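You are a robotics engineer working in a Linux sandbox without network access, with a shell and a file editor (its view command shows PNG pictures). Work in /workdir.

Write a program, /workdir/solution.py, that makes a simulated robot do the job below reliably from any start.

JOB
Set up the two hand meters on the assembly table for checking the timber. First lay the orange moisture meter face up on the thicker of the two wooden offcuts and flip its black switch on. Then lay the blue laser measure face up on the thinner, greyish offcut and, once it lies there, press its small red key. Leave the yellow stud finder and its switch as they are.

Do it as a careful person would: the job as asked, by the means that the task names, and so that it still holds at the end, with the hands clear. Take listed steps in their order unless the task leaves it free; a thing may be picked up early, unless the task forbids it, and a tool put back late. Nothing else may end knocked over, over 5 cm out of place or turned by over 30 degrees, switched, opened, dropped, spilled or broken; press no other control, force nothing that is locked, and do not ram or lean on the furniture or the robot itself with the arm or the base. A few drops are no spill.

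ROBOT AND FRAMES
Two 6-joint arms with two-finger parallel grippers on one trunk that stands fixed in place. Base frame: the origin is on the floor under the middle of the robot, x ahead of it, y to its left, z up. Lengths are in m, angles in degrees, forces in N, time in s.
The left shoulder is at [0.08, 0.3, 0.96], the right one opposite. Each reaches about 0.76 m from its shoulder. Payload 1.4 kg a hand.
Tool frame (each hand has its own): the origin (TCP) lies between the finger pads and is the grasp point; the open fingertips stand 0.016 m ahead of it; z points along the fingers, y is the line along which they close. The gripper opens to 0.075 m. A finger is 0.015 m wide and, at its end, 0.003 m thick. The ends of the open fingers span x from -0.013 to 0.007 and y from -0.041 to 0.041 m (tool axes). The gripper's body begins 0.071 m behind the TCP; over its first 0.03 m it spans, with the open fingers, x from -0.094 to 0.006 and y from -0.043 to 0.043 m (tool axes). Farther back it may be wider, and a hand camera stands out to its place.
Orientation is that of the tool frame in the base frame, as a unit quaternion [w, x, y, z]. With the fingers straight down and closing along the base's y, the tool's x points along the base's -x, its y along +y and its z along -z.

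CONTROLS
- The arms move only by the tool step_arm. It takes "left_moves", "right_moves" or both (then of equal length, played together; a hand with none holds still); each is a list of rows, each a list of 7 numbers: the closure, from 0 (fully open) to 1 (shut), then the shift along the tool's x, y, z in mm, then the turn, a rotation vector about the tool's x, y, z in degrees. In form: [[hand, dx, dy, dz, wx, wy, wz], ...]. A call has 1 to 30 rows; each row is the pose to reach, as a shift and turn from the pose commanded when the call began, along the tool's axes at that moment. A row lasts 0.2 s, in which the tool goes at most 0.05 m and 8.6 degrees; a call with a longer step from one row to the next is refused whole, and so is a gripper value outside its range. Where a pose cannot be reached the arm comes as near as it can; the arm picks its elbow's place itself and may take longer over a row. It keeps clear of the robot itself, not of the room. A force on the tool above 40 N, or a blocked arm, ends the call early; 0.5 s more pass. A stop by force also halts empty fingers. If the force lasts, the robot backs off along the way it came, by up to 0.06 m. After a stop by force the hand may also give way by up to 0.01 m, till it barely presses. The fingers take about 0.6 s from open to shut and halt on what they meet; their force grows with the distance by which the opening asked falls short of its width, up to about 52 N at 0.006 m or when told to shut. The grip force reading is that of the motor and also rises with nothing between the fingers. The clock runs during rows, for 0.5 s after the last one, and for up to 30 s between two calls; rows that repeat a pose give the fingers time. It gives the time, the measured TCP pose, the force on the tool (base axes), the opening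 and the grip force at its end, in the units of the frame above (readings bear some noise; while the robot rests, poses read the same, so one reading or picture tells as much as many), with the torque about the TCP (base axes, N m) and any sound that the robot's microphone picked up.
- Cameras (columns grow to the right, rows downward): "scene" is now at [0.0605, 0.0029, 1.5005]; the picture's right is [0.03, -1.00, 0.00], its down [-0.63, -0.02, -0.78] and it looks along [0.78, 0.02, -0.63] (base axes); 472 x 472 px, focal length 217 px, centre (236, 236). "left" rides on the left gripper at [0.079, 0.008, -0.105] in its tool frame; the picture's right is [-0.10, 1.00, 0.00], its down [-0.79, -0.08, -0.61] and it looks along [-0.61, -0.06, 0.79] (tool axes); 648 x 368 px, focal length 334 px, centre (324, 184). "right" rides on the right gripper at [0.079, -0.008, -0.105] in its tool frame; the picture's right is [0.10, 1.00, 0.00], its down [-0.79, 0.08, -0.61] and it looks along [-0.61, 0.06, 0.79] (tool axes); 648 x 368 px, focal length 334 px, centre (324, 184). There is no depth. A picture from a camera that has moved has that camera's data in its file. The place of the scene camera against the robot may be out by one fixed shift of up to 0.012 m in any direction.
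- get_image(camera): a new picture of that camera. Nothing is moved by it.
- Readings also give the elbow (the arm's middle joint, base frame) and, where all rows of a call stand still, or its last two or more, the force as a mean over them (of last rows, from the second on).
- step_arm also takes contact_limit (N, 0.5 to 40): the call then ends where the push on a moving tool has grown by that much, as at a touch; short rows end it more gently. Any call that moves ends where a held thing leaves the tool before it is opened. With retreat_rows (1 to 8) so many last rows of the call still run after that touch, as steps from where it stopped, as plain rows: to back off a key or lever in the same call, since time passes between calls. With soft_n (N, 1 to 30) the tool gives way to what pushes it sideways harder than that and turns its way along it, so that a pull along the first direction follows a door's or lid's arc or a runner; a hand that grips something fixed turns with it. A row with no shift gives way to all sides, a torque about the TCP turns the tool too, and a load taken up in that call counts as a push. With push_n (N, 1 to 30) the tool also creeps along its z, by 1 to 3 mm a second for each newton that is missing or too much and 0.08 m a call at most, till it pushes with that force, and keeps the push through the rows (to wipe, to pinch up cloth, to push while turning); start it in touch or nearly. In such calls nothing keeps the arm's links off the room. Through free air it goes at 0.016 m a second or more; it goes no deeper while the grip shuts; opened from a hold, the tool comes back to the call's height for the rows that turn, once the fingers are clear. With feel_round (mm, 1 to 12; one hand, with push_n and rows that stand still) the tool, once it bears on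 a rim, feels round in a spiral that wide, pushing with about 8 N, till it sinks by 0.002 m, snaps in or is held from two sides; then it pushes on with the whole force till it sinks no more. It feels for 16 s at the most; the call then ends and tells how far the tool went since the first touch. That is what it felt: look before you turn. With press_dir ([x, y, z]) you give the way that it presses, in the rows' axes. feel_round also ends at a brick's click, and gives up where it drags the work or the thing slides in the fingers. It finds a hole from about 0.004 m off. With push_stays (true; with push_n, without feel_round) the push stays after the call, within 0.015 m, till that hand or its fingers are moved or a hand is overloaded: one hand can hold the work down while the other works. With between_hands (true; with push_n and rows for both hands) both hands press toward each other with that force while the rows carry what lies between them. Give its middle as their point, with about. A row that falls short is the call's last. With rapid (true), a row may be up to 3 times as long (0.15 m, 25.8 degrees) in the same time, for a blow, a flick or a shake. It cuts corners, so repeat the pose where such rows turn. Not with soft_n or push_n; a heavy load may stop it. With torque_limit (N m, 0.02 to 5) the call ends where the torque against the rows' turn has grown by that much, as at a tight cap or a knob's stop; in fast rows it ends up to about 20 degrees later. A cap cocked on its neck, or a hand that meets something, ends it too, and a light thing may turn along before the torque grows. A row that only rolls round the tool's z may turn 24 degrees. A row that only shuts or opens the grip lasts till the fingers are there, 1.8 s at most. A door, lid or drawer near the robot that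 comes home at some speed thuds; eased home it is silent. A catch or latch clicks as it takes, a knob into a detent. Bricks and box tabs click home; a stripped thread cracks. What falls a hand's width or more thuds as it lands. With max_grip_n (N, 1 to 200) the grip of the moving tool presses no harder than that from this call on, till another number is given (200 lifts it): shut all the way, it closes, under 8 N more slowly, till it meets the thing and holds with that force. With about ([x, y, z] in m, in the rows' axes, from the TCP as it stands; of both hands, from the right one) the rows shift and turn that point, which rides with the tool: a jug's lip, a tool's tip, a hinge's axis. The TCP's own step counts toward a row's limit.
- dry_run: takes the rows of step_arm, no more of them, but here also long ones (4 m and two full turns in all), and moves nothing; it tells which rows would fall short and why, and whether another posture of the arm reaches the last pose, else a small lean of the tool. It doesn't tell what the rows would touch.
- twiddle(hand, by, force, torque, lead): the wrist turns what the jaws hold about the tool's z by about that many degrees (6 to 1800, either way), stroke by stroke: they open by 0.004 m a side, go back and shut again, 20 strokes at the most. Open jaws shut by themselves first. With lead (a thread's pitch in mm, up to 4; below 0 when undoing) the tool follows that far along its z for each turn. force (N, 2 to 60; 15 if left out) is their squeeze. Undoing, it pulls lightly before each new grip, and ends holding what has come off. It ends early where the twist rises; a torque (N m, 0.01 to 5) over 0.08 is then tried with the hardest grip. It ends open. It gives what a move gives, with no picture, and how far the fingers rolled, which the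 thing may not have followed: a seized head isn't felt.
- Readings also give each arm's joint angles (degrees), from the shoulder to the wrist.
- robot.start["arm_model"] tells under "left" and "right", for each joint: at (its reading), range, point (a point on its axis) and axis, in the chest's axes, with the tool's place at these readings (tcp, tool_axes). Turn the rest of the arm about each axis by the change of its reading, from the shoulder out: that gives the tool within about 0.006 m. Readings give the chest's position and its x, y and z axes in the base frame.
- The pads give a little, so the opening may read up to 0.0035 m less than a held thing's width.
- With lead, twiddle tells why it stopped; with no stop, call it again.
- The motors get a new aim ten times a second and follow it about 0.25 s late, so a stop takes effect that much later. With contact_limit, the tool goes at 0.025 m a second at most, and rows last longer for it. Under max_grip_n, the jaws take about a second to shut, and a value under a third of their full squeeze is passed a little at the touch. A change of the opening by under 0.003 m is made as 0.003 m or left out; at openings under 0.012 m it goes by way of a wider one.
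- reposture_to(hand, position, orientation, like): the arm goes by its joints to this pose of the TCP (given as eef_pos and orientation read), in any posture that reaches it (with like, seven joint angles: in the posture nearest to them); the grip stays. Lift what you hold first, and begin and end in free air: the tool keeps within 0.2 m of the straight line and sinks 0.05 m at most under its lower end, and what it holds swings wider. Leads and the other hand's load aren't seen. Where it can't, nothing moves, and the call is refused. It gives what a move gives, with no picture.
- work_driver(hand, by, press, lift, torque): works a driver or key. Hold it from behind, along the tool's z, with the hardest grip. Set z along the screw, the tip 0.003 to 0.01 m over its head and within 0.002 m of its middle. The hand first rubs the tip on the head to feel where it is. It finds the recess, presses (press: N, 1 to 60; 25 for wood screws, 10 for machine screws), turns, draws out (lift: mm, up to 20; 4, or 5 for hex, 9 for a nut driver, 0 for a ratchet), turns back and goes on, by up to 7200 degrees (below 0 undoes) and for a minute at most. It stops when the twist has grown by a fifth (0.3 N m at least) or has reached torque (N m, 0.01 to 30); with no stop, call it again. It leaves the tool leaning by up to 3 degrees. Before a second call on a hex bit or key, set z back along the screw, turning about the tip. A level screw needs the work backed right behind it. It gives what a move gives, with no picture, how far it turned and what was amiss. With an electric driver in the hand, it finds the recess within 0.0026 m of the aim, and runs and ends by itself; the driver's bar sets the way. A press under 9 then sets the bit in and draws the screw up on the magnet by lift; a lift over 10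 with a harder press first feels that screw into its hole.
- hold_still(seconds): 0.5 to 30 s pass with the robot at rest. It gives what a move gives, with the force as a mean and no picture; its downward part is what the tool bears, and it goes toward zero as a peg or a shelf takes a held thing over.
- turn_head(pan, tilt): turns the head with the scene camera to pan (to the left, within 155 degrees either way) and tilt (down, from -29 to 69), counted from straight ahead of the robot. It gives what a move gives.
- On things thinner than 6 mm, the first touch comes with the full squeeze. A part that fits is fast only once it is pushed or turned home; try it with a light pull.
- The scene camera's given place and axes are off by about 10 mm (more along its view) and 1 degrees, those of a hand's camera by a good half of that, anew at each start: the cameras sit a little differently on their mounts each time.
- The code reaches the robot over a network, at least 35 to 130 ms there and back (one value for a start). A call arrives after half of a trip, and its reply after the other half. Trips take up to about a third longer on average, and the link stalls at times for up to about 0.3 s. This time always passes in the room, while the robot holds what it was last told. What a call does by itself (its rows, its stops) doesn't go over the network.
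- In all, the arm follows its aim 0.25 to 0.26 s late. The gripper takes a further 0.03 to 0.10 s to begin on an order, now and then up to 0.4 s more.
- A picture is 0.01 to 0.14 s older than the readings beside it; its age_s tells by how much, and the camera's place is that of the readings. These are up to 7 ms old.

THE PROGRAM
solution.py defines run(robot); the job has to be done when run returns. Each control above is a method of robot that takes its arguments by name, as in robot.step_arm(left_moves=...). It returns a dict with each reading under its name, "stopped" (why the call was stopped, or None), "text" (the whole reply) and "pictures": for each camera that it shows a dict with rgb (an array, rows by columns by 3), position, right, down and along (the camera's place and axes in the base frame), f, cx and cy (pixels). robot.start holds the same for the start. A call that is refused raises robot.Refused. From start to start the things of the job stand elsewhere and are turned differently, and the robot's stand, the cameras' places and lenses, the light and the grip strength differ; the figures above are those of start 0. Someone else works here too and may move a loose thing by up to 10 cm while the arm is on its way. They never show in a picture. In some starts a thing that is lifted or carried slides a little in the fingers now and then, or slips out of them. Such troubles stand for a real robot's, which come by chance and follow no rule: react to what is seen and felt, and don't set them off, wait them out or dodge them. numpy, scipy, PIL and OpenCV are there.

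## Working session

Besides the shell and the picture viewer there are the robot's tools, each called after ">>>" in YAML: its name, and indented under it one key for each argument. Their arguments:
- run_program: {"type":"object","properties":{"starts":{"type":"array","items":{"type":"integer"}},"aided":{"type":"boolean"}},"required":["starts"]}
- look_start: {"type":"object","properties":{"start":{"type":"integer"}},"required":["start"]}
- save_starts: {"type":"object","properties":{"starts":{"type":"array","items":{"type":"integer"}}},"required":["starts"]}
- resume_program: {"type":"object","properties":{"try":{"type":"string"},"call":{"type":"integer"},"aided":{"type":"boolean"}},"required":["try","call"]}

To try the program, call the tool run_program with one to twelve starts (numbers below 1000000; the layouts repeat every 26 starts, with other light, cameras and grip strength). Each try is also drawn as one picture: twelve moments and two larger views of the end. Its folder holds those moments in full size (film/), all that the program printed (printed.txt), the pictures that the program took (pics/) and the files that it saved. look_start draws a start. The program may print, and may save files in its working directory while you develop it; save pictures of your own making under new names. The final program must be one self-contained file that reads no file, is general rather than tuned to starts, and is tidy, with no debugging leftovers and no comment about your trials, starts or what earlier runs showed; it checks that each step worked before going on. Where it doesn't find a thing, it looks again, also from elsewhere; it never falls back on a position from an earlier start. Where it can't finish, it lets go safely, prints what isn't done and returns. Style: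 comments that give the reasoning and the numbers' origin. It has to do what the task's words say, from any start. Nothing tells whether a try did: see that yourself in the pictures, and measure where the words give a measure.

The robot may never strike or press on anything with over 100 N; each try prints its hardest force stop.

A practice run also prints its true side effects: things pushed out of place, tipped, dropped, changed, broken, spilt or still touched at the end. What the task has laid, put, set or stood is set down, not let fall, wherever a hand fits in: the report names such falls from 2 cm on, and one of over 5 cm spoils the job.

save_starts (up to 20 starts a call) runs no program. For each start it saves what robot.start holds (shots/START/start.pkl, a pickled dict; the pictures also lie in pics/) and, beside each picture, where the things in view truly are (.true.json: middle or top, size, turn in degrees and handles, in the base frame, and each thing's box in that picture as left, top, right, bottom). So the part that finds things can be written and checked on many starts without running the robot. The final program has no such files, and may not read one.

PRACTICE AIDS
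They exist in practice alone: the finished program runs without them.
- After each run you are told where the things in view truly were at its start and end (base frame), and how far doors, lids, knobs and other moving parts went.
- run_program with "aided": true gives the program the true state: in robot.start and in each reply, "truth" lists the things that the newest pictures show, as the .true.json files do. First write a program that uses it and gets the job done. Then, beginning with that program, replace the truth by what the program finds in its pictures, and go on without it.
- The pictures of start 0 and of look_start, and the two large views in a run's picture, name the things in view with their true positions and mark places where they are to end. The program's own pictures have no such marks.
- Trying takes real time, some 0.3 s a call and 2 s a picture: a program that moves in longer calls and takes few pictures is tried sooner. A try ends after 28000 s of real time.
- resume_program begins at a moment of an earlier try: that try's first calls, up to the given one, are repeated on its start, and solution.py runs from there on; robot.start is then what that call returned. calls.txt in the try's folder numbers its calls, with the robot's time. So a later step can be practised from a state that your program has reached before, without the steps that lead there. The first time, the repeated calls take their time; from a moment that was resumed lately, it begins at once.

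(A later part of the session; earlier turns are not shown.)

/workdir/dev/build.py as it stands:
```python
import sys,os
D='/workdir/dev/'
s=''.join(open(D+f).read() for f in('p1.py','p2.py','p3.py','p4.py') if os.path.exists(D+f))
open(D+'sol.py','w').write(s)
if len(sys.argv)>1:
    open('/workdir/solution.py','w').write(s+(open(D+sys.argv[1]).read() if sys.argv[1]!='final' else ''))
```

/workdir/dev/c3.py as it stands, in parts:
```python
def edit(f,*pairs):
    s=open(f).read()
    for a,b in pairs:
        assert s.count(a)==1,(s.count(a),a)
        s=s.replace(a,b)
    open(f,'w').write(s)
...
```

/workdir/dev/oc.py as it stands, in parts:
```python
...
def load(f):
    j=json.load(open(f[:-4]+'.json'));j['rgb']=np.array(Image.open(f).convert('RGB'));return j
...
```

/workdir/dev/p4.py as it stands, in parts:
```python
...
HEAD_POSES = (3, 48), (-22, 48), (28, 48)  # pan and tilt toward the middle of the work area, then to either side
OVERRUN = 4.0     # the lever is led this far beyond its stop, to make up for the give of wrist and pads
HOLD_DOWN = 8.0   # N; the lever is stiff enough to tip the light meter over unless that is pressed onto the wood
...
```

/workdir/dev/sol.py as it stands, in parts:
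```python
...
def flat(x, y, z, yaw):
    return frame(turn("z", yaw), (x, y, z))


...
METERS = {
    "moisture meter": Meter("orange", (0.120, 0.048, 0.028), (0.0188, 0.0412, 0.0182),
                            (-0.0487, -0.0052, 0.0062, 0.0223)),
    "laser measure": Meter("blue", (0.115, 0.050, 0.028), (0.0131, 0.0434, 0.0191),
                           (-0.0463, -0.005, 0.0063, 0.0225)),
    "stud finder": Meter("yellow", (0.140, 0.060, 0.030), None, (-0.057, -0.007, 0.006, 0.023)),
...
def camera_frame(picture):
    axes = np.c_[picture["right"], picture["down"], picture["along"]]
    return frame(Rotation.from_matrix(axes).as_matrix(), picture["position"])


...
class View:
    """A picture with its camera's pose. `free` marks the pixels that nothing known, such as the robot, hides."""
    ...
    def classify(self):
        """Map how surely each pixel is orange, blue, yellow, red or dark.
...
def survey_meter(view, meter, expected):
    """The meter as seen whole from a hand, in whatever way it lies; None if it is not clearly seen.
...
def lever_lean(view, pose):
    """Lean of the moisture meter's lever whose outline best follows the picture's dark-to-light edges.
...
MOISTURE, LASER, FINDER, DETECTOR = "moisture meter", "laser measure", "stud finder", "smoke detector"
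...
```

>>> run_program:
  starts: [274,275,276,277,278,279,280,281,282,283,284,285]

```text
start 274: the program ran to its end; ended at 179 s after 97 calls; force stops 0; side effects: none; picture: runs/042_start274/film.png
truly, at the start (base frame, m): moisture meter middle [0.617, 0.046, 0.914], turned -90.0 degrees; stud offcut middle [0.676, -0.068, 0.919], turned 0.0 degrees; laser measure middle [0.559, 0.139, 0.914], turned 130.0 degrees; floor plank offcut middle [0.65, 0.328, 0.91], turned -159.0 degrees; stud finder middle [0.733, 0.19, 0.915], turned -82.0 degrees; smoke detector test button middle [0.628, -0.234, 0.94], slid to -0.0 (shut 0.0, open 0.004); smoke detector middle [0.66, -0.234, 0.918], turned -90.0 degrees; smoke detector battery cover middle [0.684, -0.234, 0.939], turned to -0.0 degrees (shut 0.0, open 110.0); dust cloth middle [0.674, 0.549, 0.902], its own corners [[0.544, 0.666, 0.901], [0.555, 0.427, 0.902], [0.797, 0.437, 0.901], [0.785, 0.672, 0.901]], 100% lying open; batteries drawer middle [0.704, -0.2, 0.7], slid to 0.0 (shut 0.0, open 0.34); dry cell middle [0.639, -0.022, 0.681], turned -90.0 degrees
truly, at the end (base frame, m): moisture meter middle [0.659, -0.062, 0.952], turned -80.0 degrees; stud offcut middle [0.676, -0.068, 0.919], turned 0.0 degrees; moisture meter switch middle [0.637, -0.066, 0.977], turned to 48.7 degrees (shut 0.0, open 50.0); laser measure middle [0.643, 0.327, 0.934], turned 112.0 degrees; floor plank offcut middle [0.65, 0.328, 0.91], turned -159.0 degrees; laser measure m button middle [0.654, 0.331, 0.952], slid to -0.0 (shut 0.0, open 0.004); stud finder middle [0.733, 0.19, 0.915], turned -82.0 degrees; nine volt battery middle [0.621, -0.481, 0.908], turned -70.0 degrees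; dust cloth middle [0.674, 0.549, 0.902], its own corners [[0.544, 0.666, 0.901], [0.555, 0.427, 0.902], [0.797, 0.437, 0.901], [0.785, 0.672, 0.901]], 100% lying open
truly, parts that move: smoke detector test button slides from 0 (shut) to 4 (open) mm: -0 at the start, -0 to -0 on the way, -0 at the end; smoke detector battery cover turns from 0 (shut) to 110 (open) degrees: -0 at the start, -0 to -0 on the way, -0 at the end; batteries drawer slides from 0 (shut) to 340 (open) mm: 0 at the start, 0 to 0 on the way, 0 at the end; moisture meter switch turns from 0 (shut) to 50 (open) degrees: -0 at the start, -0 to 49.1 on the way, 48.7 at the end; laser measure m button slides from 0 (shut) to 4 (open) mm: -0 at the start, -0 to 4 on the way, -0 at the end; stud finder switch turns from 0 (shut) to 50 (open) degrees: -0 at the start, -0 to -0 on the way, -0 at the end; bulb test board switch turns from 0 (shut) to 50 (open) degrees: -0 at the start, -0 to -0 on the way, -0 at the end; tag printer cover turns from 0 (shut) to 90 (open) degrees: -0 at the start, -0 to -0 on the way, -0 at the end

start 275: the program ran to its end; ended at 209 s after 102 calls; force stops 0; side effects: none; picture: runs/042_start275/film.png
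truly, at the start (base frame, m): moisture meter middle [0.639, 0.038, 0.914], turned 108.0 degrees; stud offcut middle [0.63, -0.075, 0.919], turned 0.0 degrees; moisture meter switch middle [0.67, 0.048, 0.939], turned to -0.0 degrees (shut 0.0, open 50.0); laser measure middle [0.57, 0.217, 0.914], turned 92.0 degrees; floor plank offcut middle [0.683, 0.356, 0.91], turned 174.0 degrees; stud finder middle [0.748, 0.181, 0.915], turned -157.0 degrees; smoke detector test button middle [0.628, -0.225, 0.94], slid to -0.0 (shut 0.0, open 0.004); smoke detector middle [0.66, -0.225, 0.918], turned -90.0 degrees; smoke detector battery cover middle [0.684, -0.225, 0.939], turned to -0.0 degrees (shut 0.0, open 110.0); batteries drawer middle [0.704, -0.2, 0.7], slid to 0.0 (shut 0.0, open 0.34); dust cloth middle [0.674, 0.549, 0.902], its own corners [[0.544, 0.666, 0.901], [0.555, 0.427, 0.902], [0.797, 0.437, 0.901], [0.785, 0.672, 0.901]], 100% lying open; dry cell middle [0.639, -0.022, 0.681], turned -90.0 degrees
truly, at the end (base frame, m): moisture meter middle [0.582, -0.079, 0.952], turned 92.0 degrees; stud offcut middle [0.63, -0.075, 0.919], turned 0.0 degrees; laser measure middle [0.668, 0.361, 0.934], turned 85.0 degrees; floor plank offcut middle [0.683, 0.356, 0.91], turned 174.0 degrees; laser measure m button middle [0.68, 0.36, 0.952], slid to -0.0 (shut 0.0, open 0.004); stud finder middle [0.748, 0.181, 0.915], turned -157.0 degrees; nine volt battery middle [0.621, -0.481, 0.908], turned -70.0 degrees
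truly, parts that move: moisture meter switch turns from 0 (shut) to 50 (open) degrees: -0 at the start, -0 to 50 on the way, 49.9 at the end; smoke detector test button slides from 0 (shut) to 4 (open) mm: -0 at the start, -0 to -0 on the way, -0 at the end; smoke detector battery cover turns from 0 (shut) to 110 (open) degrees: -0 at the start, -0 to -0 on the way, -0 at the end; batteries drawer slides from 0 (shut) to 340 (open) mm: 0 at the start, 0 to 0 on the way, 0 at the end; laser measure m button slides from 0 (shut) to 4 (open) mm: -0 at the start, -0 to 4 on the way, -0 at the end; bulb test board switch turns from 0 (shut) to 50 (open) degrees: -0 at the start, -0 to -0 on the way, -0 at the end; stud finder switch turns from 0 (shut) to 50 (open) degrees: -0 at the start, -0 to -0 on the way, -0 at the end; tag printer print button slides from 0 (shut) to 4 (open) mm: -0 at the start, -0 to -0 on the way, -0 at the end
Setback: the moisture meter is not where it was seen before.

start 276: the program ran to its end; ended at 177 s after 95 calls; force stops 0; side effects: none; picture: runs/042_start276/film.png
truly, at the start (base frame, m): moisture meter middle [0.567, 0.073, 0.914], turned -90.0 degrees; stud offcut middle [0.663, -0.033, 0.919], turned 177.0 degrees; laser measure middle [0.559, 0.152, 0.914], turned -75.0 degrees; floor plank offcut middle [0.577, 0.29, 0.91], turned -169.0 degrees; stud finder middle [0.69, 0.136, 0.915], turned 174.0 degrees; smoke detector middle [0.61, -0.207, 0.918], turned -90.0 degrees; wire nut middle [0.536, -0.287, 0.687], turned -73.0 degrees; wire nut middle [0.537, -0.325, 0.687], turned -104.0 degrees; nine volt battery middle [0.571, -0.481, 0.908], turned -70.0 degrees; smoke detector battery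 cover middle [0.634, -0.207, 0.939], turned to -0.0 degrees (shut 0.0, open 110.0); batteries drawer middle [0.654, -0.2, 0.7], slid to 0.0 (shut 0.0, open 0.34); dry cell middle [0.558, -0.093, 0.681], turned -87.0 degrees; dust cloth middle [0.624, 0.549, 0.902], its own corners [[0.494, 0.666, 0.901], [0.505, 0.427, 0.902], [0.747, 0.437, 0.901], [0.735, 0.672, 0.901]], 100% lying open; dry cell middle [0.558, -0.023, 0.681], turned -86.0 degrees; work gloves middle [0.723, -0.601, 0.913], turned -2.0 degrees
truly, at the end (base frame, m): moisture meter middle [0.625, -0.027, 0.952], turned -82.0 degrees; stud offcut middle [0.663, -0.033, 0.919], turned 177.0 degrees; moisture meter switch middle [0.603, -0.03, 0.977], turned to 49.7 degrees (shut 0.0, open 50.0); laser measure middle [0.572, 0.29, 0.934], turned -80.0 degrees; floor plank offcut middle [0.577, 0.29, 0.91], turned -169.0 degrees; laser measure m button middle [0.56, 0.288, 0.952], slid to -0.0 (shut 0.0, open 0.004); stud finder middle [0.69, 0.136, 0.915], turned 174.0 degrees; nine volt battery middle [0.571, -0.481, 0.908], turned -70.0 degrees; dust cloth middle [0.624, 0.549, 0.902], its own corners [[0.494, 0.666, 0.901], [0.505, 0.427, 0.902], [0.747, 0.437, 0.901], [0.735, 0.672, 0.901]], 100% lying open
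truly, parts that move: smoke detector battery cover turns from 0 (shut) to 110 (open) degrees: -0 at the start, -0 to -0 on the way, -0 at the end; batteries drawer slides from 0 (shut) to 340 (open) mm: 0 at the start, 0 to 0 on the way, 0 at the end; moisture meter switch turns from 0 (shut) to 50 (open) degrees: -0 at the start, -0 to 50 on the way, 49.7 at the end; laser measure m button slides from 0 (shut) to 4 (open) mm: -0 at the start, -0 to 4 on the way, -0 at the end; stud finder switch turns from 0 (shut) to 50 (open) degrees: -0 at the start, -0 to -0 on the way, -0 at the end; bulb test board switch turns from 0 (shut) to 50 (open) degrees: -0 at the start, -0 to -0 on the way, -0 at the end; smoke detector test button slides from 0 (shut) to 4 (open) mm: -0 at the start, -0 to -0 on the way, -0 at the end; tag printer print button slides from 0 (shut) to 4 (open) mm: -0 at the start, -0 to -0 on the way, -0 at the end

start 277: the program ran to its end; ended at 280 s after 137 calls; force stops 0; side effects: none; picture: runs/042_start277/film.png
truly, at the start (base frame, m): moisture meter middle [0.491, 0.026, 0.914], turned 0.0 degrees; stud offcut middle [0.569, -0.126, 0.919], turned 177.0 degrees; laser measure middle [0.509, 0.139, 0.914], turned -82.0 degrees; floor plank offcut middle [0.569, 0.28, 0.91], turned -150.0 degrees; stud finder middle [0.652, 0.044, 0.915], turned 31.0 degrees; smoke detector test button middle [0.578, -0.269, 0.94], slid to -0.0 (shut 0.0, open 0.004); smoke detector middle [0.61, -0.269, 0.918], turned -90.0 degrees; smoke detector battery cover middle [0.634, -0.269, 0.939], turned to -0.0 degrees (shut 0.0, open 110.0); dry cell middle [0.557, -0.216, 0.681], turned -89.0 degrees; nine volt battery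 middle [0.571, -0.531, 0.908], turned -70.0 degrees; dry cell middle [0.558, -0.143, 0.681], turned -87.0 degrees; batteries drawer middle [0.654, -0.25, 0.7], slid to 0.0 (shut 0.0, open 0.34); dry cell middle [0.558, -0.073, 0.681], turned -86.0 degrees; dust cloth middle [0.624, 0.499, 0.902], its own corners [[0.494, 0.616, 0.901], [0.505, 0.377, 0.902], [0.747, 0.387, 0.901], [0.735, 0.622, 0.901]], 100% lying open
truly, at the end (base frame, m): moisture meter middle [0.575, -0.125, 0.952], turned -91.0 degrees; stud offcut middle [0.569, -0.126, 0.919], turned 177.0 degrees; moisture meter switch middle [0.553, -0.125, 0.977], turned to 50.0 degrees (shut 0.0, open 50.0); laser measure middle [0.564, 0.269, 0.934], turned -60.0 degrees; floor plank offcut middle [0.569, 0.28, 0.91], turned -150.0 degrees; laser measure m button middle [0.554, 0.263, 0.952], slid to -0.0 (shut 0.0, open 0.004); stud finder middle [0.652, 0.044, 0.915], turned 31.0 degrees; nine volt battery middle [0.571, -0.531, 0.908], turned -70.0 degrees; dust cloth middle [0.624, 0.499, 0.902], its own corners [[0.494, 0.616, 0.901], [0.505, 0.377, 0.902], [0.747, 0.387, 0.901], [0.735, 0.622, 0.901]], 100% lying open; smoke detector test button middle [0.578, -0.269, 0.94], slid to -0.0 (shut 0.0, open 0.004); smoke detector middle [0.61, -0.269, 0.918], turned -90.0 degrees; smoke detector battery cover middle [0.634, -0.269, 0.939], turned to -0.0 degrees (shut 0.0, open 110.0)
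truly, parts that move: smoke detector test button slides from 0 (shut) to 4 (open) mm: -0 at the start, -0 to -0 on the way, -0 at the end; smoke detector battery cover turns from 0 (shut) to 110 (open) degrees: -0 at the start, -0 to -0 on the way, -0 at the end; batteries drawer slides from 0 (shut) to 340 (open) mm: 0 at the start, 0 to 0 on the way, 0 at the end; moisture meter switch turns from 0 (shut) to 50 (open) degrees: -0 at the start, -0 to 50 on the way, 50 at the end; laser measure m button slides from 0 (shut) to 4 (open) mm: -0 at the start, -0 to 4 on the way, -0 at the end; stud finder switch turns from 0 (shut) to 50 (open) degrees: -0 at the start, -0 to -0 on the way, -0 at the end; bulb test board switch turns from 0 (shut) to 50 (open) degrees: -0 at the start, -0 to -0 on the way, -0 at the end; tag printer print button slides from 0 (shut) to 4 (open) mm: -0 at the start, -0 to -0 on the way, -0 at the end
Setback: stopped in row 6 (right hand): the held thing left the tool; the commanded pose is now the measured one.
Setback: the moisture meter has been moved.

start 278: the program ran to its end; ended at 186 s after 100 calls; force stops 0; side effects: none; picture: runs/042_start278/film.png
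truly, at the start (base frame, m): moisture meter middle [0.527, 0.078, 0.914], turned 93.0 degrees; stud offcut middle [0.58, -0.043, 0.919], turned 0.0 degrees; laser measure middle [0.545, 0.184, 0.914], turned -120.0 degrees; floor plank offcut middle [0.54, 0.335, 0.91], turned 164.0 degrees; stud finder middle [0.725, 0.203, 0.915], turned -11.0 degrees; smoke detector test button middle [0.578, -0.193, 0.94], slid to -0.0 (shut 0.0, open 0.004); smoke detector middle [0.61, -0.193, 0.918], turned -90.0 degrees; nine volt battery middle [0.571, -0.481, 0.908], turned -70.0 degrees; smoke detector battery cover middle [0.634, -0.193, 0.939], turned to -0.0 degrees (shut 0.0, open 110.0); dry cell middle [0.557, -0.166, 0.681], turned -89.0 degrees; batteries drawer middle [0.654, -0.2, 0.7], slid to 0.0 (shut 0.0, open 0.34); dry cell middle [0.558, -0.093, 0.681], turned -87.0 degrees; dry cell middle [0.558, -0.023, 0.681], turned -86.0 degrees; dust cloth middle [0.624, 0.549, 0.902], its own corners [[0.494, 0.666, 0.901], [0.505, 0.427, 0.902], [0.747, 0.437, 0.901], [0.735, 0.672, 0.901]], 100% lying open; work gloves middle [0.723, -0.601, 0.913], turned -2.0 degrees
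truly, at the end (base frame, m): moisture meter middle [0.55, -0.044, 0.952], turned 103.0 degrees; stud offcut middle [0.58, -0.043, 0.919], turned 0.0 degrees; laser measure middle [0.534, 0.337, 0.934], turned -110.0 degrees; floor plank offcut middle [0.54, 0.335, 0.91], turned 164.0 degrees; laser measure m button middle [0.523, 0.341, 0.952], slid to -0.0 (shut 0.0, open 0.004); stud finder middle [0.725, 0.203, 0.915], turned -11.0 degrees; nine volt battery middle [0.571, -0.481, 0.908], turned -70.0 degrees; dust cloth middle [0.624, 0.549, 0.902], its own corners [[0.494, 0.666, 0.901], [0.505, 0.427, 0.902], [0.747, 0.437, 0.901], [0.735, 0.672, 0.901]], 100% lying open
truly, parts that move: smoke detector test button slides from 0 (shut) to 4 (open) mm: -0 at the start, -0 to -0 on the way, -0 at the end; smoke detector battery cover turns from 0 (shut) to 110 (open) degrees: -0 at the start, -0 to -0 on the way, -0 at the end; batteries drawer slides from 0 (shut) to 340 (open) mm: 0 at the start, 0 to 0 on the way, 0 at the end; moisture meter switch turns from 0 (shut) to 50 (open) degrees: -0 at the start, -0 to 46.9 on the way, 46.9 at the end; laser measure m button slides from 0 (shut) to 4 (open) mm: -0 at the start, -0 to 4 on the way, -0 at the end; stud finder switch turns from 0 (shut) to 50 (open) degrees: -0 at the start, -0 to -0 on the way, -0 at the end; bulb test board switch turns from 0 (shut) to 50 (open) degrees: -0 at the start, -0 to -0 on the way, -0 at the end; tag printer cover turns from 0 (shut) to 90 (open) degrees: -0 at the start, -0 to -0 on the way, -0 at the end

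start 279: the program ran to its end; ended at 170 s after 89 calls; force stops 0; side effects: none; picture: runs/042_start279/film.png
truly, at the start (base frame, m): moisture meter middle [0.567, 0.047, 0.914], turned -90.0 degrees; stud offcut middle [0.584, -0.055, 0.919], turned -4.0 degrees; laser measure middle [0.525, 0.144, 0.914], turned 122.0 degrees; floor plank offcut middle [0.639, 0.288, 0.91], turned -4.0 degrees; stud finder middle [0.793, 0.183, 0.915], turned 88.0 degrees; smoke detector test button middle [0.578, -0.233, 0.94], slid to -0.0 (shut 0.0, open 0.004); smoke detector middle [0.61, -0.233, 0.918], turned -90.0 degrees; smoke detector battery cover middle [0.634, -0.233, 0.939], turned to -0.0 degrees (shut 0.0, open 110.0); dry cell middle [0.557, -0.216, 0.681], turned -89.0 degrees; dry cell middle [0.558, -0.143, 0.681], turned -87.0 degrees; dust cloth middle [0.624, 0.499, 0.902], its own corners [[0.494, 0.616, 0.901], [0.505, 0.377, 0.902], [0.747, 0.387, 0.901], [0.735, 0.622, 0.901]], 100% lying open; batteries drawer middle [0.654, -0.25, 0.7], slid to 0.0 (shut 0.0, open 0.34); dry cell middle [0.558, -0.073, 0.681], turned -86.0 degrees; magnetic catch middle [0.572, 0.644, 0.68], turned -96.0 degrees
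truly, at the end (base frame, m): moisture meter middle [0.572, -0.054, 0.952], turned -104.0 degrees; stud offcut middle [0.584, -0.055, 0.919], turned -4.0 degrees; moisture meter switch middle [0.551, -0.049, 0.977], turned to 49.6 degrees (shut 0.0, open 50.0); laser measure middle [0.625, 0.287, 0.934], turned 87.0 degrees; floor plank offcut middle [0.639, 0.288, 0.91], turned -4.0 degrees; laser measure m button middle [0.637, 0.287, 0.952], slid to -0.0 (shut 0.0, open 0.004); stud finder middle [0.793, 0.183, 0.915], turned 88.0 degrees; nine volt battery middle [0.571, -0.531, 0.908], turned -70.0 degrees; dust cloth middle [0.624, 0.499, 0.902], its own corners [[0.494, 0.616, 0.901], [0.505, 0.377, 0.902], [0.747, 0.387, 0.901], [0.735, 0.622, 0.901]], 100% lying open; smoke detector test button middle [0.578, -0.233, 0.94], slid to -0.0 (shut 0.0, open 0.004); smoke detector middle [0.61, -0.233, 0.918], turned -90.0 degrees
truly, parts that move: smoke detector test button slides from 0 (shut) to 4 (open) mm: -0 at the start, -0 to -0 on the way, -0 at the end; smoke detector battery cover turns from 0 (shut) to 110 (open) degrees: -0 at the start, -0 to -0 on the way, -0 at the end; batteries drawer slides from 0 (shut) to 340 (open) mm: 0 at the start, 0 to 0 on the way, 0 at the end; moisture meter switch turns from 0 (shut) to 50 (open) degrees: -0 at the start, -0 to 50 on the way, 49.6 at the end; laser measure m button slides from 0 (shut) to 4 (open) mm: -0 at the start, -0 to 4 on the way, -0 at the end; bulb test board switch turns from 0 (shut) to 50 (open) degrees: -0 at the start, -0 to -0 on the way, -0 at the end; stud finder switch turns from 0 (shut) to 50 (open) degrees: -0 at the start, -0 to -0 on the way, -0 at the end; tag printer cover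 turns from 0 (shut) to 90 (open) degrees: -0 at the start, -0 to -0 on the way, -0 at the end

start 280: the program ran to its end; ended at 204 s after 107 calls; force stops 0; side effects: none; picture: runs/042_start280/film.png
truly, at the start (base frame, m): moisture meter middle [0.554, 0.077, 0.914], turned 69.0 degrees; stud offcut middle [0.621, -0.067, 0.919], turned 16.0 degrees; moisture meter switch middle [0.584, 0.066, 0.939], turned to -0.0 degrees (shut 0.0, open 50.0); laser measure middle [0.513, 0.213, 0.914], turned 96.0 degrees; floor plank offcut middle [0.591, 0.343, 0.91], turned 5.0 degrees; stud finder middle [0.704, 0.143, 0.915], turned 157.0 degrees; smoke detector test button middle [0.578, -0.238, 0.94], slid to -0.0 (shut 0.0, open 0.004); smoke detector middle [0.61, -0.238, 0.918], turned -90.0 degrees; wire nut middle [0.537, -0.275, 0.687], turned -104.0 degrees; smoke detector battery cover middle [0.634, -0.238, 0.939], turned to -0.0 degrees (shut 0.0, open 110.0); wire nut middle [0.536, -0.237, 0.687], turned -73.0 degrees; dry cell middle [0.557, -0.116, 0.681], turned -89.0 degrees; batteries drawer middle [0.654, -0.15, 0.7], slid to 0.0 (shut 0.0, open 0.34); dry cell middle [0.558, -0.043, 0.681], turned -87.0 degrees; dust cloth middle [0.624, 0.599, 0.902], its own corners [[0.494, 0.716, 0.901], [0.505, 0.477, 0.902], [0.747, 0.487, 0.901], [0.735, 0.722, 0.901]], 100% lying open; dry cell middle [0.558, 0.027, 0.681], turned -86.0 degrees
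truly, at the end (base frame, m): moisture meter middle [0.564, -0.08, 0.952], turned 96.0 degrees; stud offcut middle [0.621, -0.067, 0.919], turned 16.0 degrees; laser measure middle [0.58, 0.341, 0.934], turned 93.0 degrees; floor plank offcut middle [0.591, 0.343, 0.91], turned 5.0 degrees; laser measure m button middle [0.592, 0.342, 0.952], slid to -0.0 (shut 0.0, open 0.004); stud finder middle [0.704, 0.143, 0.915], turned 157.0 degrees; nine volt battery middle [0.571, -0.431, 0.908], turned -70.0 degrees; smoke detector test button middle [0.578, -0.238, 0.94], slid to -0.0 (shut 0.0, open 0.004); dust cloth middle [0.624, 0.599, 0.902], its own corners [[0.494, 0.716, 0.901], [0.505, 0.477, 0.902], [0.747, 0.487, 0.901], [0.735, 0.722, 0.901]], 100% lying open; smoke detector middle [0.61, -0.238, 0.918], turned -90.0 degrees
truly, parts that move: moisture meter switch turns from 0 (shut) to 50 (open) degrees: -0 at the start, -0 to 50 on the way, 50 at the end; smoke detector test button slides from 0 (shut) to 4 (open) mm: -0 at the start, -0 to -0 on the way, -0 at the end; smoke detector battery cover turns from 0 (shut) to 110 (open) degrees: -0 at the start, -0 to -0 on the way, -0 at the end; batteries drawer slides from 0 (shut) to 340 (open) mm: 0 at the start, 0 to 0 on the way, 0 at the end; stud finder switch turns from 0 (shut) to 50 (open) degrees: -0 at the start, -0 to -0 on the way, -0 at the end; bulb test board switch turns from 0 (shut) to 50 (open) degrees: -0 at the start, -0 to -0 on the way, -0 at the end; laser measure m button slides from 0 (shut) to 4 (open) mm: -0 at the start, -0 to 4 on the way, -0 at the end; tag printer print button slides from 0 (shut) to 4 (open) mm: -0 at the start, -0 to -0 on the way, -0 at the end
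Setback: the laser measure has been moved.

start 281: the program ran to its end; ended at 197 s after 92 calls; force stops 0; side effects: none; picture: runs/042_start281/film.png
truly, at the start (base frame, m): moisture meter middle [0.528, -0.035, 0.914], turned -138.0 degrees; stud offcut middle [0.547, -0.189, 0.919], turned 179.0 degrees; laser measure middle [0.52, 0.09, 0.914], turned 110.0 degrees; floor plank offcut middle [0.646, 0.221, 0.91], turned -180.0 degrees; stud finder middle [0.692, 0.051, 0.915], turned -29.0 degrees; smoke detector test button middle [0.578, -0.328, 0.94], slid to -0.0 (shut 0.0, open 0.004); smoke detector middle [0.61, -0.328, 0.918], turned -90.0 degrees; smoke detector battery cover middle [0.634, -0.328, 0.939], turned to -0.0 degrees (shut 0.0, open 110.0); wire nut middle [0.537, -0.375, 0.687], turned -104.0 degrees; dry cell middle [0.557, -0.216, 0.681], turned -89.0 degrees; dust cloth middle [0.624, 0.499, 0.902], its own corners [[0.494, 0.616, 0.901], [0.505, 0.377, 0.902], [0.747, 0.387, 0.901], [0.735, 0.622, 0.901]], 100% lying open; dry cell middle [0.558, -0.143, 0.681], turned -87.0 degrees; batteries drawer middle [0.654, -0.25, 0.7], slid to 0.0 (shut 0.0, open 0.34); dry cell middle [0.558, -0.073, 0.681], turned -86.0 degrees; magnetic catch middle [0.572, 0.644, 0.68], turned -96.0 degrees; tag printer print button middle [0.775, 0.508, 0.994], slid to -0.0 (shut 0.0, open 0.004)
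truly, at the end (base frame, m): moisture meter middle [0.552, -0.188, 0.952], turned -93.0 degrees; stud offcut middle [0.547, -0.189, 0.919], turned 179.0 degrees; moisture meter switch middle [0.53, -0.187, 0.977], turned to 50.0 degrees (shut 0.0, open 50.0); laser measure middle [0.626, 0.218, 0.934], turned 91.0 degrees; floor plank offcut middle [0.646, 0.221, 0.91], turned -180.0 degrees; laser measure m button middle [0.638, 0.219, 0.952], slid to -0.0 (shut 0.0, open 0.004); stud finder middle [0.692, 0.051, 0.915], turned -29.0 degrees; nine volt battery middle [0.571, -0.531, 0.908], turned -70.0 degrees; smoke detector test button middle [0.578, -0.328, 0.94], slid to -0.0 (shut 0.0, open 0.004); dust cloth middle [0.624, 0.499, 0.902], its own corners [[0.494, 0.616, 0.901], [0.505, 0.377, 0.902], [0.747, 0.387, 0.901], [0.735, 0.622, 0.901]], 100% lying open; smoke detector middle [0.61, -0.328, 0.918], turned -90.0 degrees; smoke detector battery cover middle [0.634, -0.328, 0.939], turned to -0.0 degrees (shut 0.0, open 110.0)
truly, parts that move: smoke detector test button slides from 0 (shut) to 4 (open) mm: -0 at the start, -0 to -0 on the way, -0 at the end; smoke detector battery cover turns from 0 (shut) to 110 (open) degrees: -0 at the start, -0 to -0 on the way, -0 at the end; batteries drawer slides from 0 (shut) to 340 (open) mm: 0 at the start, 0 to 0 on the way, 0 at the end; tag printer print button slides from 0 (shut) to 4 (open) mm: -0 at the start, -0 to -0 on the way, -0 at the end; moisture meter switch turns from 0 (shut) to 50 (open) degrees: -0 at the start, -0 to 50 on the way, 50 at the end; laser measure m button slides from 0 (shut) to 4 (open) mm: -0 at the start, -0 to 4 on the way, -0 at the end; stud finder switch turns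 from 0 (shut) to 50 (open) degrees: -0 at the start, -0 to -0 on the way, -0 at the end; bulb test board switch turns from 0 (shut) to 50 (open) degrees: -0 at the start, -0 to -0 on the way, -0 at the end
Setback: the laser measure has been moved.

start 282: the program ran to its end; ended at 209 s after 106 calls; force stops 0; side effects: none; picture: runs/042_start282/film.png
truly, at the start (base frame, m): moisture meter middle [0.594, 0.028, 0.914], turned -55.0 degrees; stud offcut middle [0.58, -0.101, 0.919], turned 0.0 degrees; laser measure middle [0.507, 0.132, 0.914], turned -80.0 degrees; floor plank offcut middle [0.691, 0.293, 0.91], turned -143.0 degrees; stud finder middle [0.729, 0.063, 0.915], turned -179.0 degrees; smoke detector test button middle [0.578, -0.251, 0.94], slid to -0.0 (shut 0.0, open 0.004); smoke detector middle [0.61, -0.251, 0.918], turned -90.0 degrees; wire nut middle [0.536, -0.287, 0.687], turned -73.0 degrees; smoke detector battery cover middle [0.634, -0.251, 0.939], turned to -0.0 degrees (shut 0.0, open 110.0); wire nut middle [0.537, -0.325, 0.687], turned -104.0 degrees; nine volt battery middle [0.571, -0.481, 0.908], turned -70.0 degrees; dry cell middle [0.557, -0.166, 0.681], turned -89.0 degrees; batteries drawer middle [0.654, -0.2, 0.7], slid to 0.0 (shut 0.0, open 0.34); dry cell middle [0.558, -0.093, 0.681], turned -87.0 degrees; dust cloth middle [0.624, 0.549, 0.902], its own corners [[0.494, 0.666, 0.901], [0.505, 0.427, 0.902], [0.747, 0.437, 0.901], [0.735, 0.672, 0.901]], 100% lying open; dry cell middle [0.558, -0.023, 0.681], turned -86.0 degrees
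truly, at the end (base frame, m): moisture meter middle [0.591, -0.107, 0.952], turned -87.0 degrees; stud offcut middle [0.58, -0.101, 0.919], turned 0.0 degrees; moisture meter switch middle [0.569, -0.108, 0.977], turned to 48.1 degrees (shut 0.0, open 50.0); laser measure middle [0.688, 0.293, 0.934], turned -61.0 degrees; floor plank offcut middle [0.691, 0.293, 0.91], turned -143.0 degrees; laser measure m button middle [0.678, 0.287, 0.952], slid to -0.0 (shut 0.0, open 0.004); stud finder middle [0.729, 0.063, 0.915], turned -179.0 degrees; nine volt battery middle [0.571, -0.481, 0.908], turned -70.0 degrees; dust cloth middle [0.624, 0.549, 0.902], its own corners [[0.494, 0.666, 0.901], [0.505, 0.427, 0.902], [0.747, 0.437, 0.901], [0.735, 0.672, 0.901]], 100% lying open; smoke detector middle [0.61, -0.251, 0.918], turned -90.0 degrees; smoke detector battery cover middle [0.634, -0.251, 0.939], turned to -0.0 degrees (shut 0.0, open 110.0)
truly, parts that move: smoke detector test button slides from 0 (shut) to 4 (open) mm: -0 at the start, -0 to -0 on the way, -0 at the end; smoke detector battery cover turns from 0 (shut) to 110 (open) degrees: -0 at the start, -0 to -0 on the way, -0 at the end; batteries drawer slides from 0 (shut) to 340 (open) mm: 0 at the start, 0 to 0 on the way, 0 at the end; moisture meter switch turns from 0 (shut) to 50 (open) degrees: -0 at the start, -0 to 48.9 on the way, 48.1 at the end; laser measure m button slides from 0 (shut) to 4 (open) mm: -0 at the start, -0 to 4 on the way, -0 at the end; stud finder switch turns from 0 (shut) to 50 (open) degrees: -0 at the start, -0 to -0 on the way, -0 at the end; bulb test board switch turns from 0 (shut) to 50 (open) degrees: -0 at the start, -0 to -0 on the way, -0 at the end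; tag printer print button slides from 0 (shut) to 4 (open) mm: -0 at the start, -0 to -0 on the way, -0 at the end
Setback: the laser measure has been moved.

start 283: the program ran to its end; ended at 191 s after 98 calls; force stops 0; side effects: none; picture: runs/042_start283/film.png
truly, at the start (base frame, m): moisture meter middle [0.57, 0.024, 0.914], turned -135.0 degrees; stud offcut middle [0.531, -0.109, 0.919], turned 177.0 degrees; laser measure middle [0.578, 0.172, 0.914], turned -64.0 degrees; floor plank offcut middle [0.585, 0.313, 0.91], turned -170.0 degrees; stud finder middle [0.702, -0.036, 0.915], turned 171.0 degrees; smoke detector middle [0.61, -0.262, 0.918], turned -90.0 degrees; smoke detector battery cover middle [0.634, -0.262, 0.939], turned to -0.0 degrees (shut 0.0, open 110.0); dry cell middle [0.557, -0.216, 0.681], turned -89.0 degrees; nine volt battery middle [0.571, -0.531, 0.908], turned -70.0 degrees; dust cloth middle [0.624, 0.499, 0.902], its own corners [[0.494, 0.616, 0.901], [0.505, 0.377, 0.902], [0.747, 0.387, 0.901], [0.735, 0.622, 0.901]], 100% lying open; dry cell middle [0.558, -0.143, 0.681], turned -87.0 degrees; batteries drawer middle [0.654, -0.25, 0.7], slid to 0.0 (shut 0.0, open 0.34); dry cell middle [0.558, -0.073, 0.681], turned -86.0 degrees; magnetic catch middle [0.572, 0.644, 0.68], turned -96.0 degrees
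truly, at the end (base frame, m): moisture meter middle [0.522, -0.109, 0.952], turned -101.0 degrees; stud offcut middle [0.531, -0.109, 0.919], turned 178.0 degrees; laser measure middle [0.583, 0.314, 0.934], turned -79.0 degrees; floor plank offcut middle [0.585, 0.313, 0.91], turned -170.0 degrees; laser measure m button middle [0.571, 0.312, 0.952], slid to -0.0 (shut 0.0, open 0.004); stud finder middle [0.702, -0.036, 0.915], turned 171.0 degrees; nine volt battery middle [0.571, -0.531, 0.908], turned -70.0 degrees; dust cloth middle [0.624, 0.499, 0.902], its own corners [[0.494, 0.616, 0.901], [0.505, 0.377, 0.902], [0.747, 0.387, 0.901], [0.735, 0.622, 0.901]], 100% lying open; smoke detector middle [0.61, -0.262, 0.918], turned -90.0 degrees
truly, parts that move: smoke detector battery cover turns from 0 (shut) to 110 (open) degrees: -0 at the start, -0 to -0 on the way, -0 at the end; batteries drawer slides from 0 (shut) to 340 (open) mm: 0 at the start, 0 to 0 on the way, 0 at the end; moisture meter switch turns from 0 (shut) to 50 (open) degrees: -0 at the start, -0 to 50 on the way, 49.8 at the end; laser measure m button slides from 0 (shut) to 4 (open) mm: -0 at the start, -0 to 4 on the way, -0 at the end; stud finder switch turns from 0 (shut) to 50 (open) degrees: -0 at the start, -0 to -0 on the way, -0 at the end; bulb test board switch turns from 0 (shut) to 50 (open) degrees: -0 at the start, -0 to -0 on the way, -0 at the end; smoke detector test button slides from 0 (shut) to 4 (open) mm: -0 at the start, -0 to -0 on the way, -0 at the end; tag printer cover turns from 0 (shut) to 90 (open) degrees: -0 at the start, -0 to -0 on the way, -0 at the end
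Setback: the laser measure has been moved.

start 284: the program ran to its end; ended at 185 s after 95 calls; force stops 0; side effects: none; picture: runs/042_start284/film.png
truly, at the start (base frame, m): moisture meter middle [0.573, 0.022, 0.914], turned -83.0 degrees; stud offcut middle [0.58, -0.077, 0.919], turned 0.0 degrees; laser measure middle [0.607, 0.151, 0.914], turned -44.0 degrees; floor plank offcut middle [0.592, 0.387, 0.91], turned -7.0 degrees; stud finder middle [0.71, 0.113, 0.915], turned 0.0 degrees; smoke detector test button middle [0.578, -0.227, 0.94], slid to -0.0 (shut 0.0, open 0.004); smoke detector middle [0.61, -0.227, 0.918], turned -90.0 degrees; smoke detector battery cover middle [0.634, -0.227, 0.939], turned to -0.0 degrees (shut 0.0, open 110.0); dry cell middle [0.557, -0.116, 0.681], turned -89.0 degrees; batteries drawer middle [0.654, -0.15, 0.7], slid to 0.0 (shut 0.0, open 0.34); dry cell middle [0.558, -0.043, 0.681], turned -87.0 degrees; dust cloth middle [0.624, 0.599, 0.902], its own corners [[0.494, 0.716, 0.901], [0.505, 0.477, 0.902], [0.747, 0.487, 0.901], [0.735, 0.722, 0.901]], 100% lying open; dry cell middle [0.558, 0.027, 0.681], turned -86.0 degrees; work gloves middle [0.723, -0.551, 0.913], turned -2.0 degrees
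truly, at the end (base frame, m): moisture meter middle [0.546, -0.084, 0.952], turned -90.0 degrees; stud offcut middle [0.58, -0.077, 0.919], turned 0.0 degrees; moisture meter switch middle [0.524, -0.084, 0.977], turned to 50.0 degrees (shut 0.0, open 50.0); laser measure middle [0.589, 0.395, 0.934], turned -95.0 degrees; floor plank offcut middle [0.592, 0.387, 0.91], turned -8.0 degrees; laser measure m button middle [0.577, 0.396, 0.952], slid to -0.0 (shut 0.0, open 0.004); stud finder middle [0.71, 0.113, 0.915], turned 0.0 degrees; nine volt battery middle [0.571, -0.431, 0.908], turned -70.0 degrees; dust cloth middle [0.624, 0.599, 0.902], its own corners [[0.494, 0.716, 0.901], [0.505, 0.477, 0.902], [0.747, 0.487, 0.901], [0.735, 0.722, 0.901]], 100% lying open; smoke detector test button middle [0.578, -0.227, 0.94], slid to -0.0 (shut 0.0, open 0.004); smoke detector middle [0.61, -0.227, 0.918], turned -90.0 degrees
truly, parts that move: smoke detector test button slides from 0 (shut) to 4 (open) mm: -0 at the start, -0 to -0 on the way, -0 at the end; smoke detector battery cover turns from 0 (shut) to 110 (open) degrees: -0 at the start, -0 to -0 on the way, -0 at the end; batteries drawer slides from 0 (shut) to 340 (open) mm: 0 at the start, 0 to 0 on the way, 0 at the end; moisture meter switch turns from 0 (shut) to 50 (open) degrees: -0 at the start, -0 to 50 on the way, 50 at the end; laser measure m button slides from 0 (shut) to 4 (open) mm: -0 at the start, -0 to 4 on the way, -0 at the end; stud finder switch turns from 0 (shut) to 50 (open) degrees: -0 at the start, -0 to -0 on the way, -0 at the end; bulb test board switch turns from 0 (shut) to 50 (open) degrees: -0 at the start, -0 to -0 on the way, -0 at the end; tag printer print button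 slides from 0 (shut) to 4 (open) mm: -0 at the start, -0 to -0 on the way, -0 at the end
Setback: the moisture meter has been moved.

start 285: the program ran to its end; ended at 189 s after 94 calls; force stops 0; side effects: none; picture: runs/042_start285/film.png
truly, at the start (base frame, m): moisture meter middle [0.555, -0.021, 0.914], turned -100.0 degrees; stud offcut middle [0.596, -0.144, 0.919], turned 2.0 degrees; laser measure middle [0.508, 0.09, 0.914], turned 58.0 degrees; floor plank offcut middle [0.569, 0.257, 0.91], turned 3.0 degrees; stud finder middle [0.702, 0.068, 0.915], turned -156.0 degrees; smoke detector middle [0.61, -0.302, 0.918], turned -90.0 degrees; smoke detector battery cover middle [0.634, -0.302, 0.939], turned to -0.0 degrees (shut 0.0, open 110.0); wire nut middle [0.534, -0.301, 0.687], turned -81.0 degrees; wire nut middle [0.534, -0.269, 0.687], turned -90.0 degrees; wire nut middle [0.536, -0.337, 0.687], turned -73.0 degrees; wire nut middle [0.537, -0.375, 0.687], turned -104.0 degrees; dry cell middle [0.557, -0.216, 0.681], turned -89.0 degrees; dry cell middle [0.558, -0.143, 0.681], turned -87.0 degrees; dust cloth middle [0.624, 0.499, 0.902], its own corners [[0.494, 0.616, 0.901], [0.505, 0.377, 0.902], [0.747, 0.387, 0.901], [0.735, 0.622, 0.901]], 100% lying open; batteries drawer middle [0.654, -0.25, 0.7], slid to 0.0 (shut 0.0, open 0.34); dry cell middle [0.558, -0.073, 0.681], turned -86.0 degrees
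truly, at the end (base frame, m): moisture meter middle [0.607, -0.142, 0.952], turned -89.0 degrees; stud offcut middle [0.596, -0.144, 0.919], turned 2.0 degrees; moisture meter switch middle [0.585, -0.143, 0.977], turned to 49.9 degrees (shut 0.0, open 50.0); laser measure middle [0.612, 0.251, 0.934], turned 93.0 degrees; floor plank offcut middle [0.569, 0.257, 0.91], turned 3.0 degrees; laser measure m button middle [0.624, 0.251, 0.952], slid to -0.0 (shut 0.0, open 0.004); stud finder middle [0.702, 0.068, 0.915], turned -156.0 degrees; nine volt battery middle [0.571, -0.531, 0.908], turned -70.0 degrees; dust cloth middle [0.624, 0.499, 0.902], its own corners [[0.494, 0.616, 0.901], [0.505, 0.377, 0.902], [0.747, 0.387, 0.901], [0.735, 0.622, 0.901]], 100% lying open; smoke detector middle [0.61, -0.302, 0.918], turned -90.0 degrees; smoke detector battery cover middle [0.634, -0.302, 0.939], turned to -0.0 degrees (shut 0.0, open 110.0)
truly, parts that move: smoke detector battery cover turns from 0 (shut) to 110 (open) degrees: -0 at the start, -0 to -0 on the way, -0 at the end; batteries drawer slides from 0 (shut) to 340 (open) mm: 0 at the start, 0 to 0 on the way, 0 at the end; moisture meter switch turns from 0 (shut) to 50 (open) degrees: -0 at the start, -0 to 50 on the way, 49.9 at the end; laser measure m button slides from 0 (shut) to 4 (open) mm: -0 at the start, -0 to 4 on the way, -0 at the end; stud finder switch turns from 0 (shut) to 50 (open) degrees: -0 at the start, -0 to -0 on the way, -0 at the end; bulb test board switch turns from 0 (shut) to 50 (open) degrees: -0 at the start, -0 to -0 on the way, -0 at the end; smoke detector test button slides from 0 (shut) to 4 (open) mm: -0 at the start, -0 to -0 on the way, -0 at the end; tag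 printer cover turns from 0 (shut) to 90 (open) degrees: -0 at the start, -0 to -0 on the way, -0 at the end
Setback: the laser measure is not where it was seen before.
```

View /workdir/runs/042_start277/film.png

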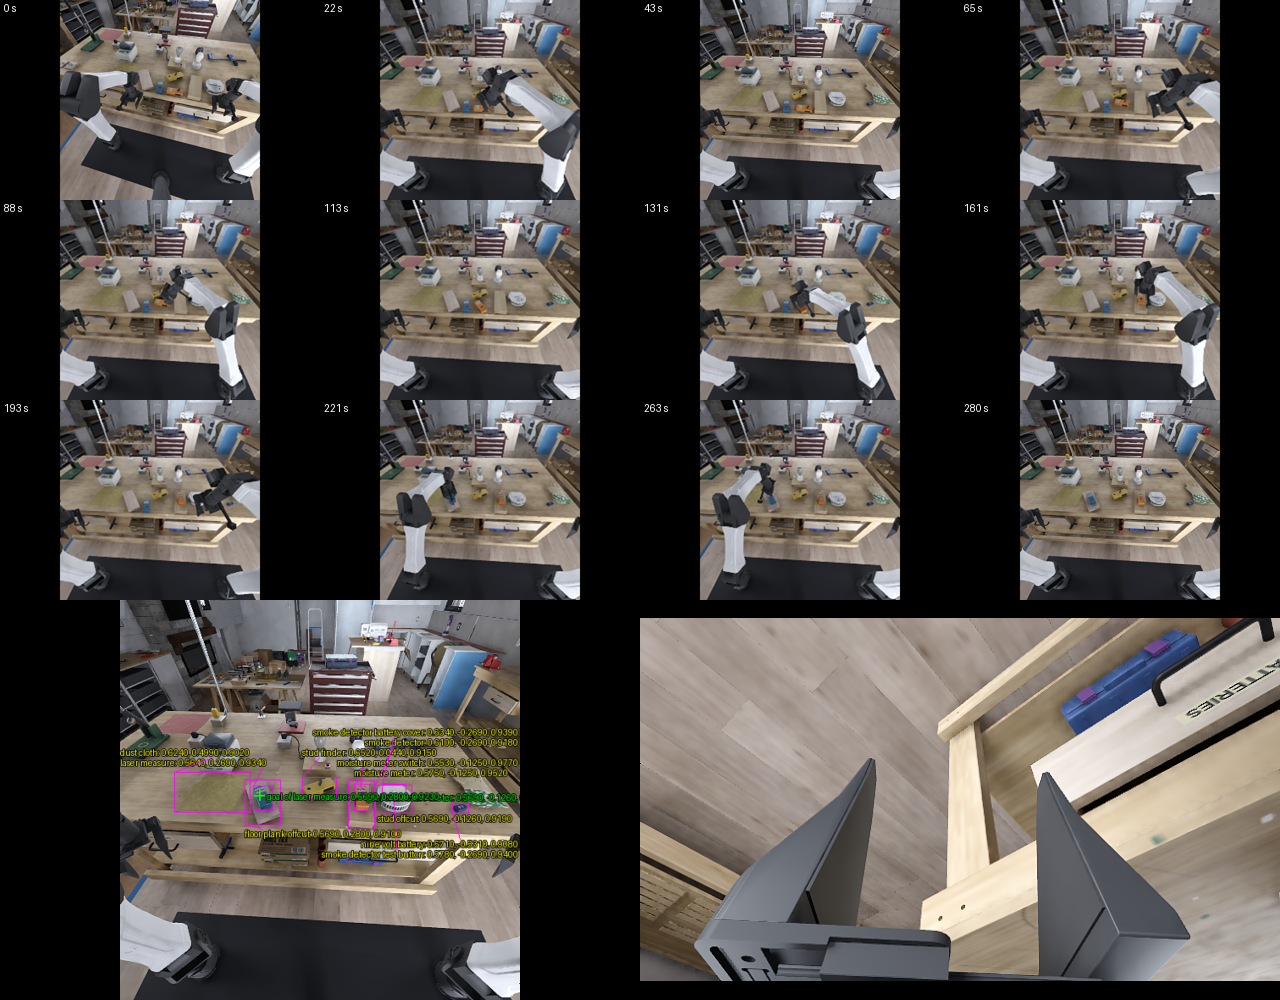

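```bash
cd /workdir/runs && sed -n 26,66p 042_start278/calls.txt | cut -c1-110; ls 042_start278/pics | grep png | tr '\n' ' '; grep -h "LEVER" 0[2-4]*/log.txt | awk '{print $2}' | sort -n | uniq -c | tr '\n' ';'
```

```text
26 55.4 s step_arm
27 59.3 s step_arm
28 60.5 s turn_head
29 60.6 s get_image
30 67.3 s step_arm
31 67.5 s get_image
32 72.0 s step_arm
33 72.1 s get_image
34 74.5 s step_arm
35 74.6 s get_image
36 77.0 s step_arm
37 77.1 s get_image
38 79.7 s step_arm
39 81.4 s step_arm
40 82.6 s step_arm
41 84.0 s step_arm
42 86.5 s step_arm
43 88.0 s step_arm
44 89.2 s step_arm
45 91.1 s step_arm
46 92.3 s step_arm
47 93.8 s step_arm
48 96.3 s step_arm
49 97.7 s step_arm
50 99.0 s step_arm
51 100.8 s step_arm
52 102.1 s step_arm
53 103.7 s step_arm
54 106.2 s step_arm
55 107.6 s step_arm
56 108.8 s step_arm
57 110.3 s step_arm
58 112.9 s step_arm
59 113.0 s get_image
60 116.9 s step_arm
61 120.2 s step_arm
62 121.4 s turn_head
63 121.5 s get_image
64 129.0 s step_arm
65 129.1 s get_image
66 134.3 s step_arm
000_left.png 000_right.png 000_scene.png 007_scene.png 010_right.png 013_right.png 015_right.png 018_right.png 024_right.png 037_scene.png 040_right.png 042_right.png 045_right.png 047_right.png 075_right.png 080_scene.png 083_left.png 085_left.png 088_left.png 094_left.png 105_scene.png 107_left.png 109_left.png 112_left.png 118_left.png 123_scene.png      56 -25.0;      8 -24.0;      2 -23.0;      1 8.0;      1 9.0;      1 18.0;      1 20.0;      1 21.0;      1 22.0;      1 23.0;     10 24.0;     49 25.0;
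```

```bash
cd /workdir/dev && cat > t75.py <<'E'
from oc import *
T={274:(48.7,.659,-.062,10),276:(49.7,.625,-.027,8),278:(46.9,.55,-.044,193),279:(49.6,.572,-.054,-14),282:(48.1,.591,-.107,3),284:(50,.546,-.084,0),283:(49.8,.522,-.109,-11)}
for n,(a,x,y,yaw) in T.items():
    d='/workdir/runs/042_start%d'%n;F=sorted(glob.glob(d+'/pics/*.png'));N=[int(f.split('/')[-1][:3]) for f in F]
    out=[]
    for f,k,k0 in zip(F[1:],N[1:],N):
        if 'scene' in f or k-k0<11: continue
        p=load(f);v=View(p,camera_frame(p));v.classify()
        P=survey_meter(v,METERS[MOISTURE],flat(x,y,.938,yaw))
        if P is not None: out.append((k,k-k0,float(lever_lean(v,P))))
    print(n,'true lean %.1f'%(a-25),out)
E
OMP_NUM_THREADS=1 python3 t75.py; grep -c "" /dev/null; for d in ../runs/0[2-4]*; do [ -f $d/log.txt ] && awk '/>> work_lever/{n=0;on=1} on&&/grip 6 ->/{n++} on&&/LEVER/{print n, $2; on=0}' $d/log.txt; done | sort | uniq -c | tr '\n' ';'
```

```text
274 true lean 23.7 [(71, 35, 24.0)]
276 true lean 24.7 [(70, 35, 25.0)]
278 true lean 21.9 [(75, 28, 24.0)]
279 true lean 24.6 [(63, 28, 25.0)]
282 true lean 23.1 [(70, 20, 25.0)]
284 true lean 25.0 [(66, 21, 23.0)]
283 true lean 24.8 [(64, 21, 25.0)]
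0
      2 0 -25.0;      1 1 -25.0;      1 1 22.0;      2 1 25.0;      1 2 18.0;      1 2 23.0;      9 2 24.0;     24 2 25.0;      1 2 8.0;      1 2 9.0;      1 3 24.0;     14 3 25.0;      1 4 21.0;      6 4 25.0;      1 5 20.0;      2 5 25.0;      1 9 25.0;
```

```bash
cd /workdir/dev && python3 - <<'E'
from c3 import edit
edit('p4.py',('OVERRUN = 4.0 ','OVERRUN = 6.0 '))
E
python3 build.py dbg.py; grep -n OVERRUN p4.py
```

```text
199:OVERRUN = 6.0     # the lever is led this far beyond its stop, to make up for the give of wrist and pads
497:        count = int(np.ceil((LEVER_THROW + OVERRUN - lean) / longest))
499:            stroke = min((LEVER_THROW + OVERRUN - lean) / left, longest + 1)
```

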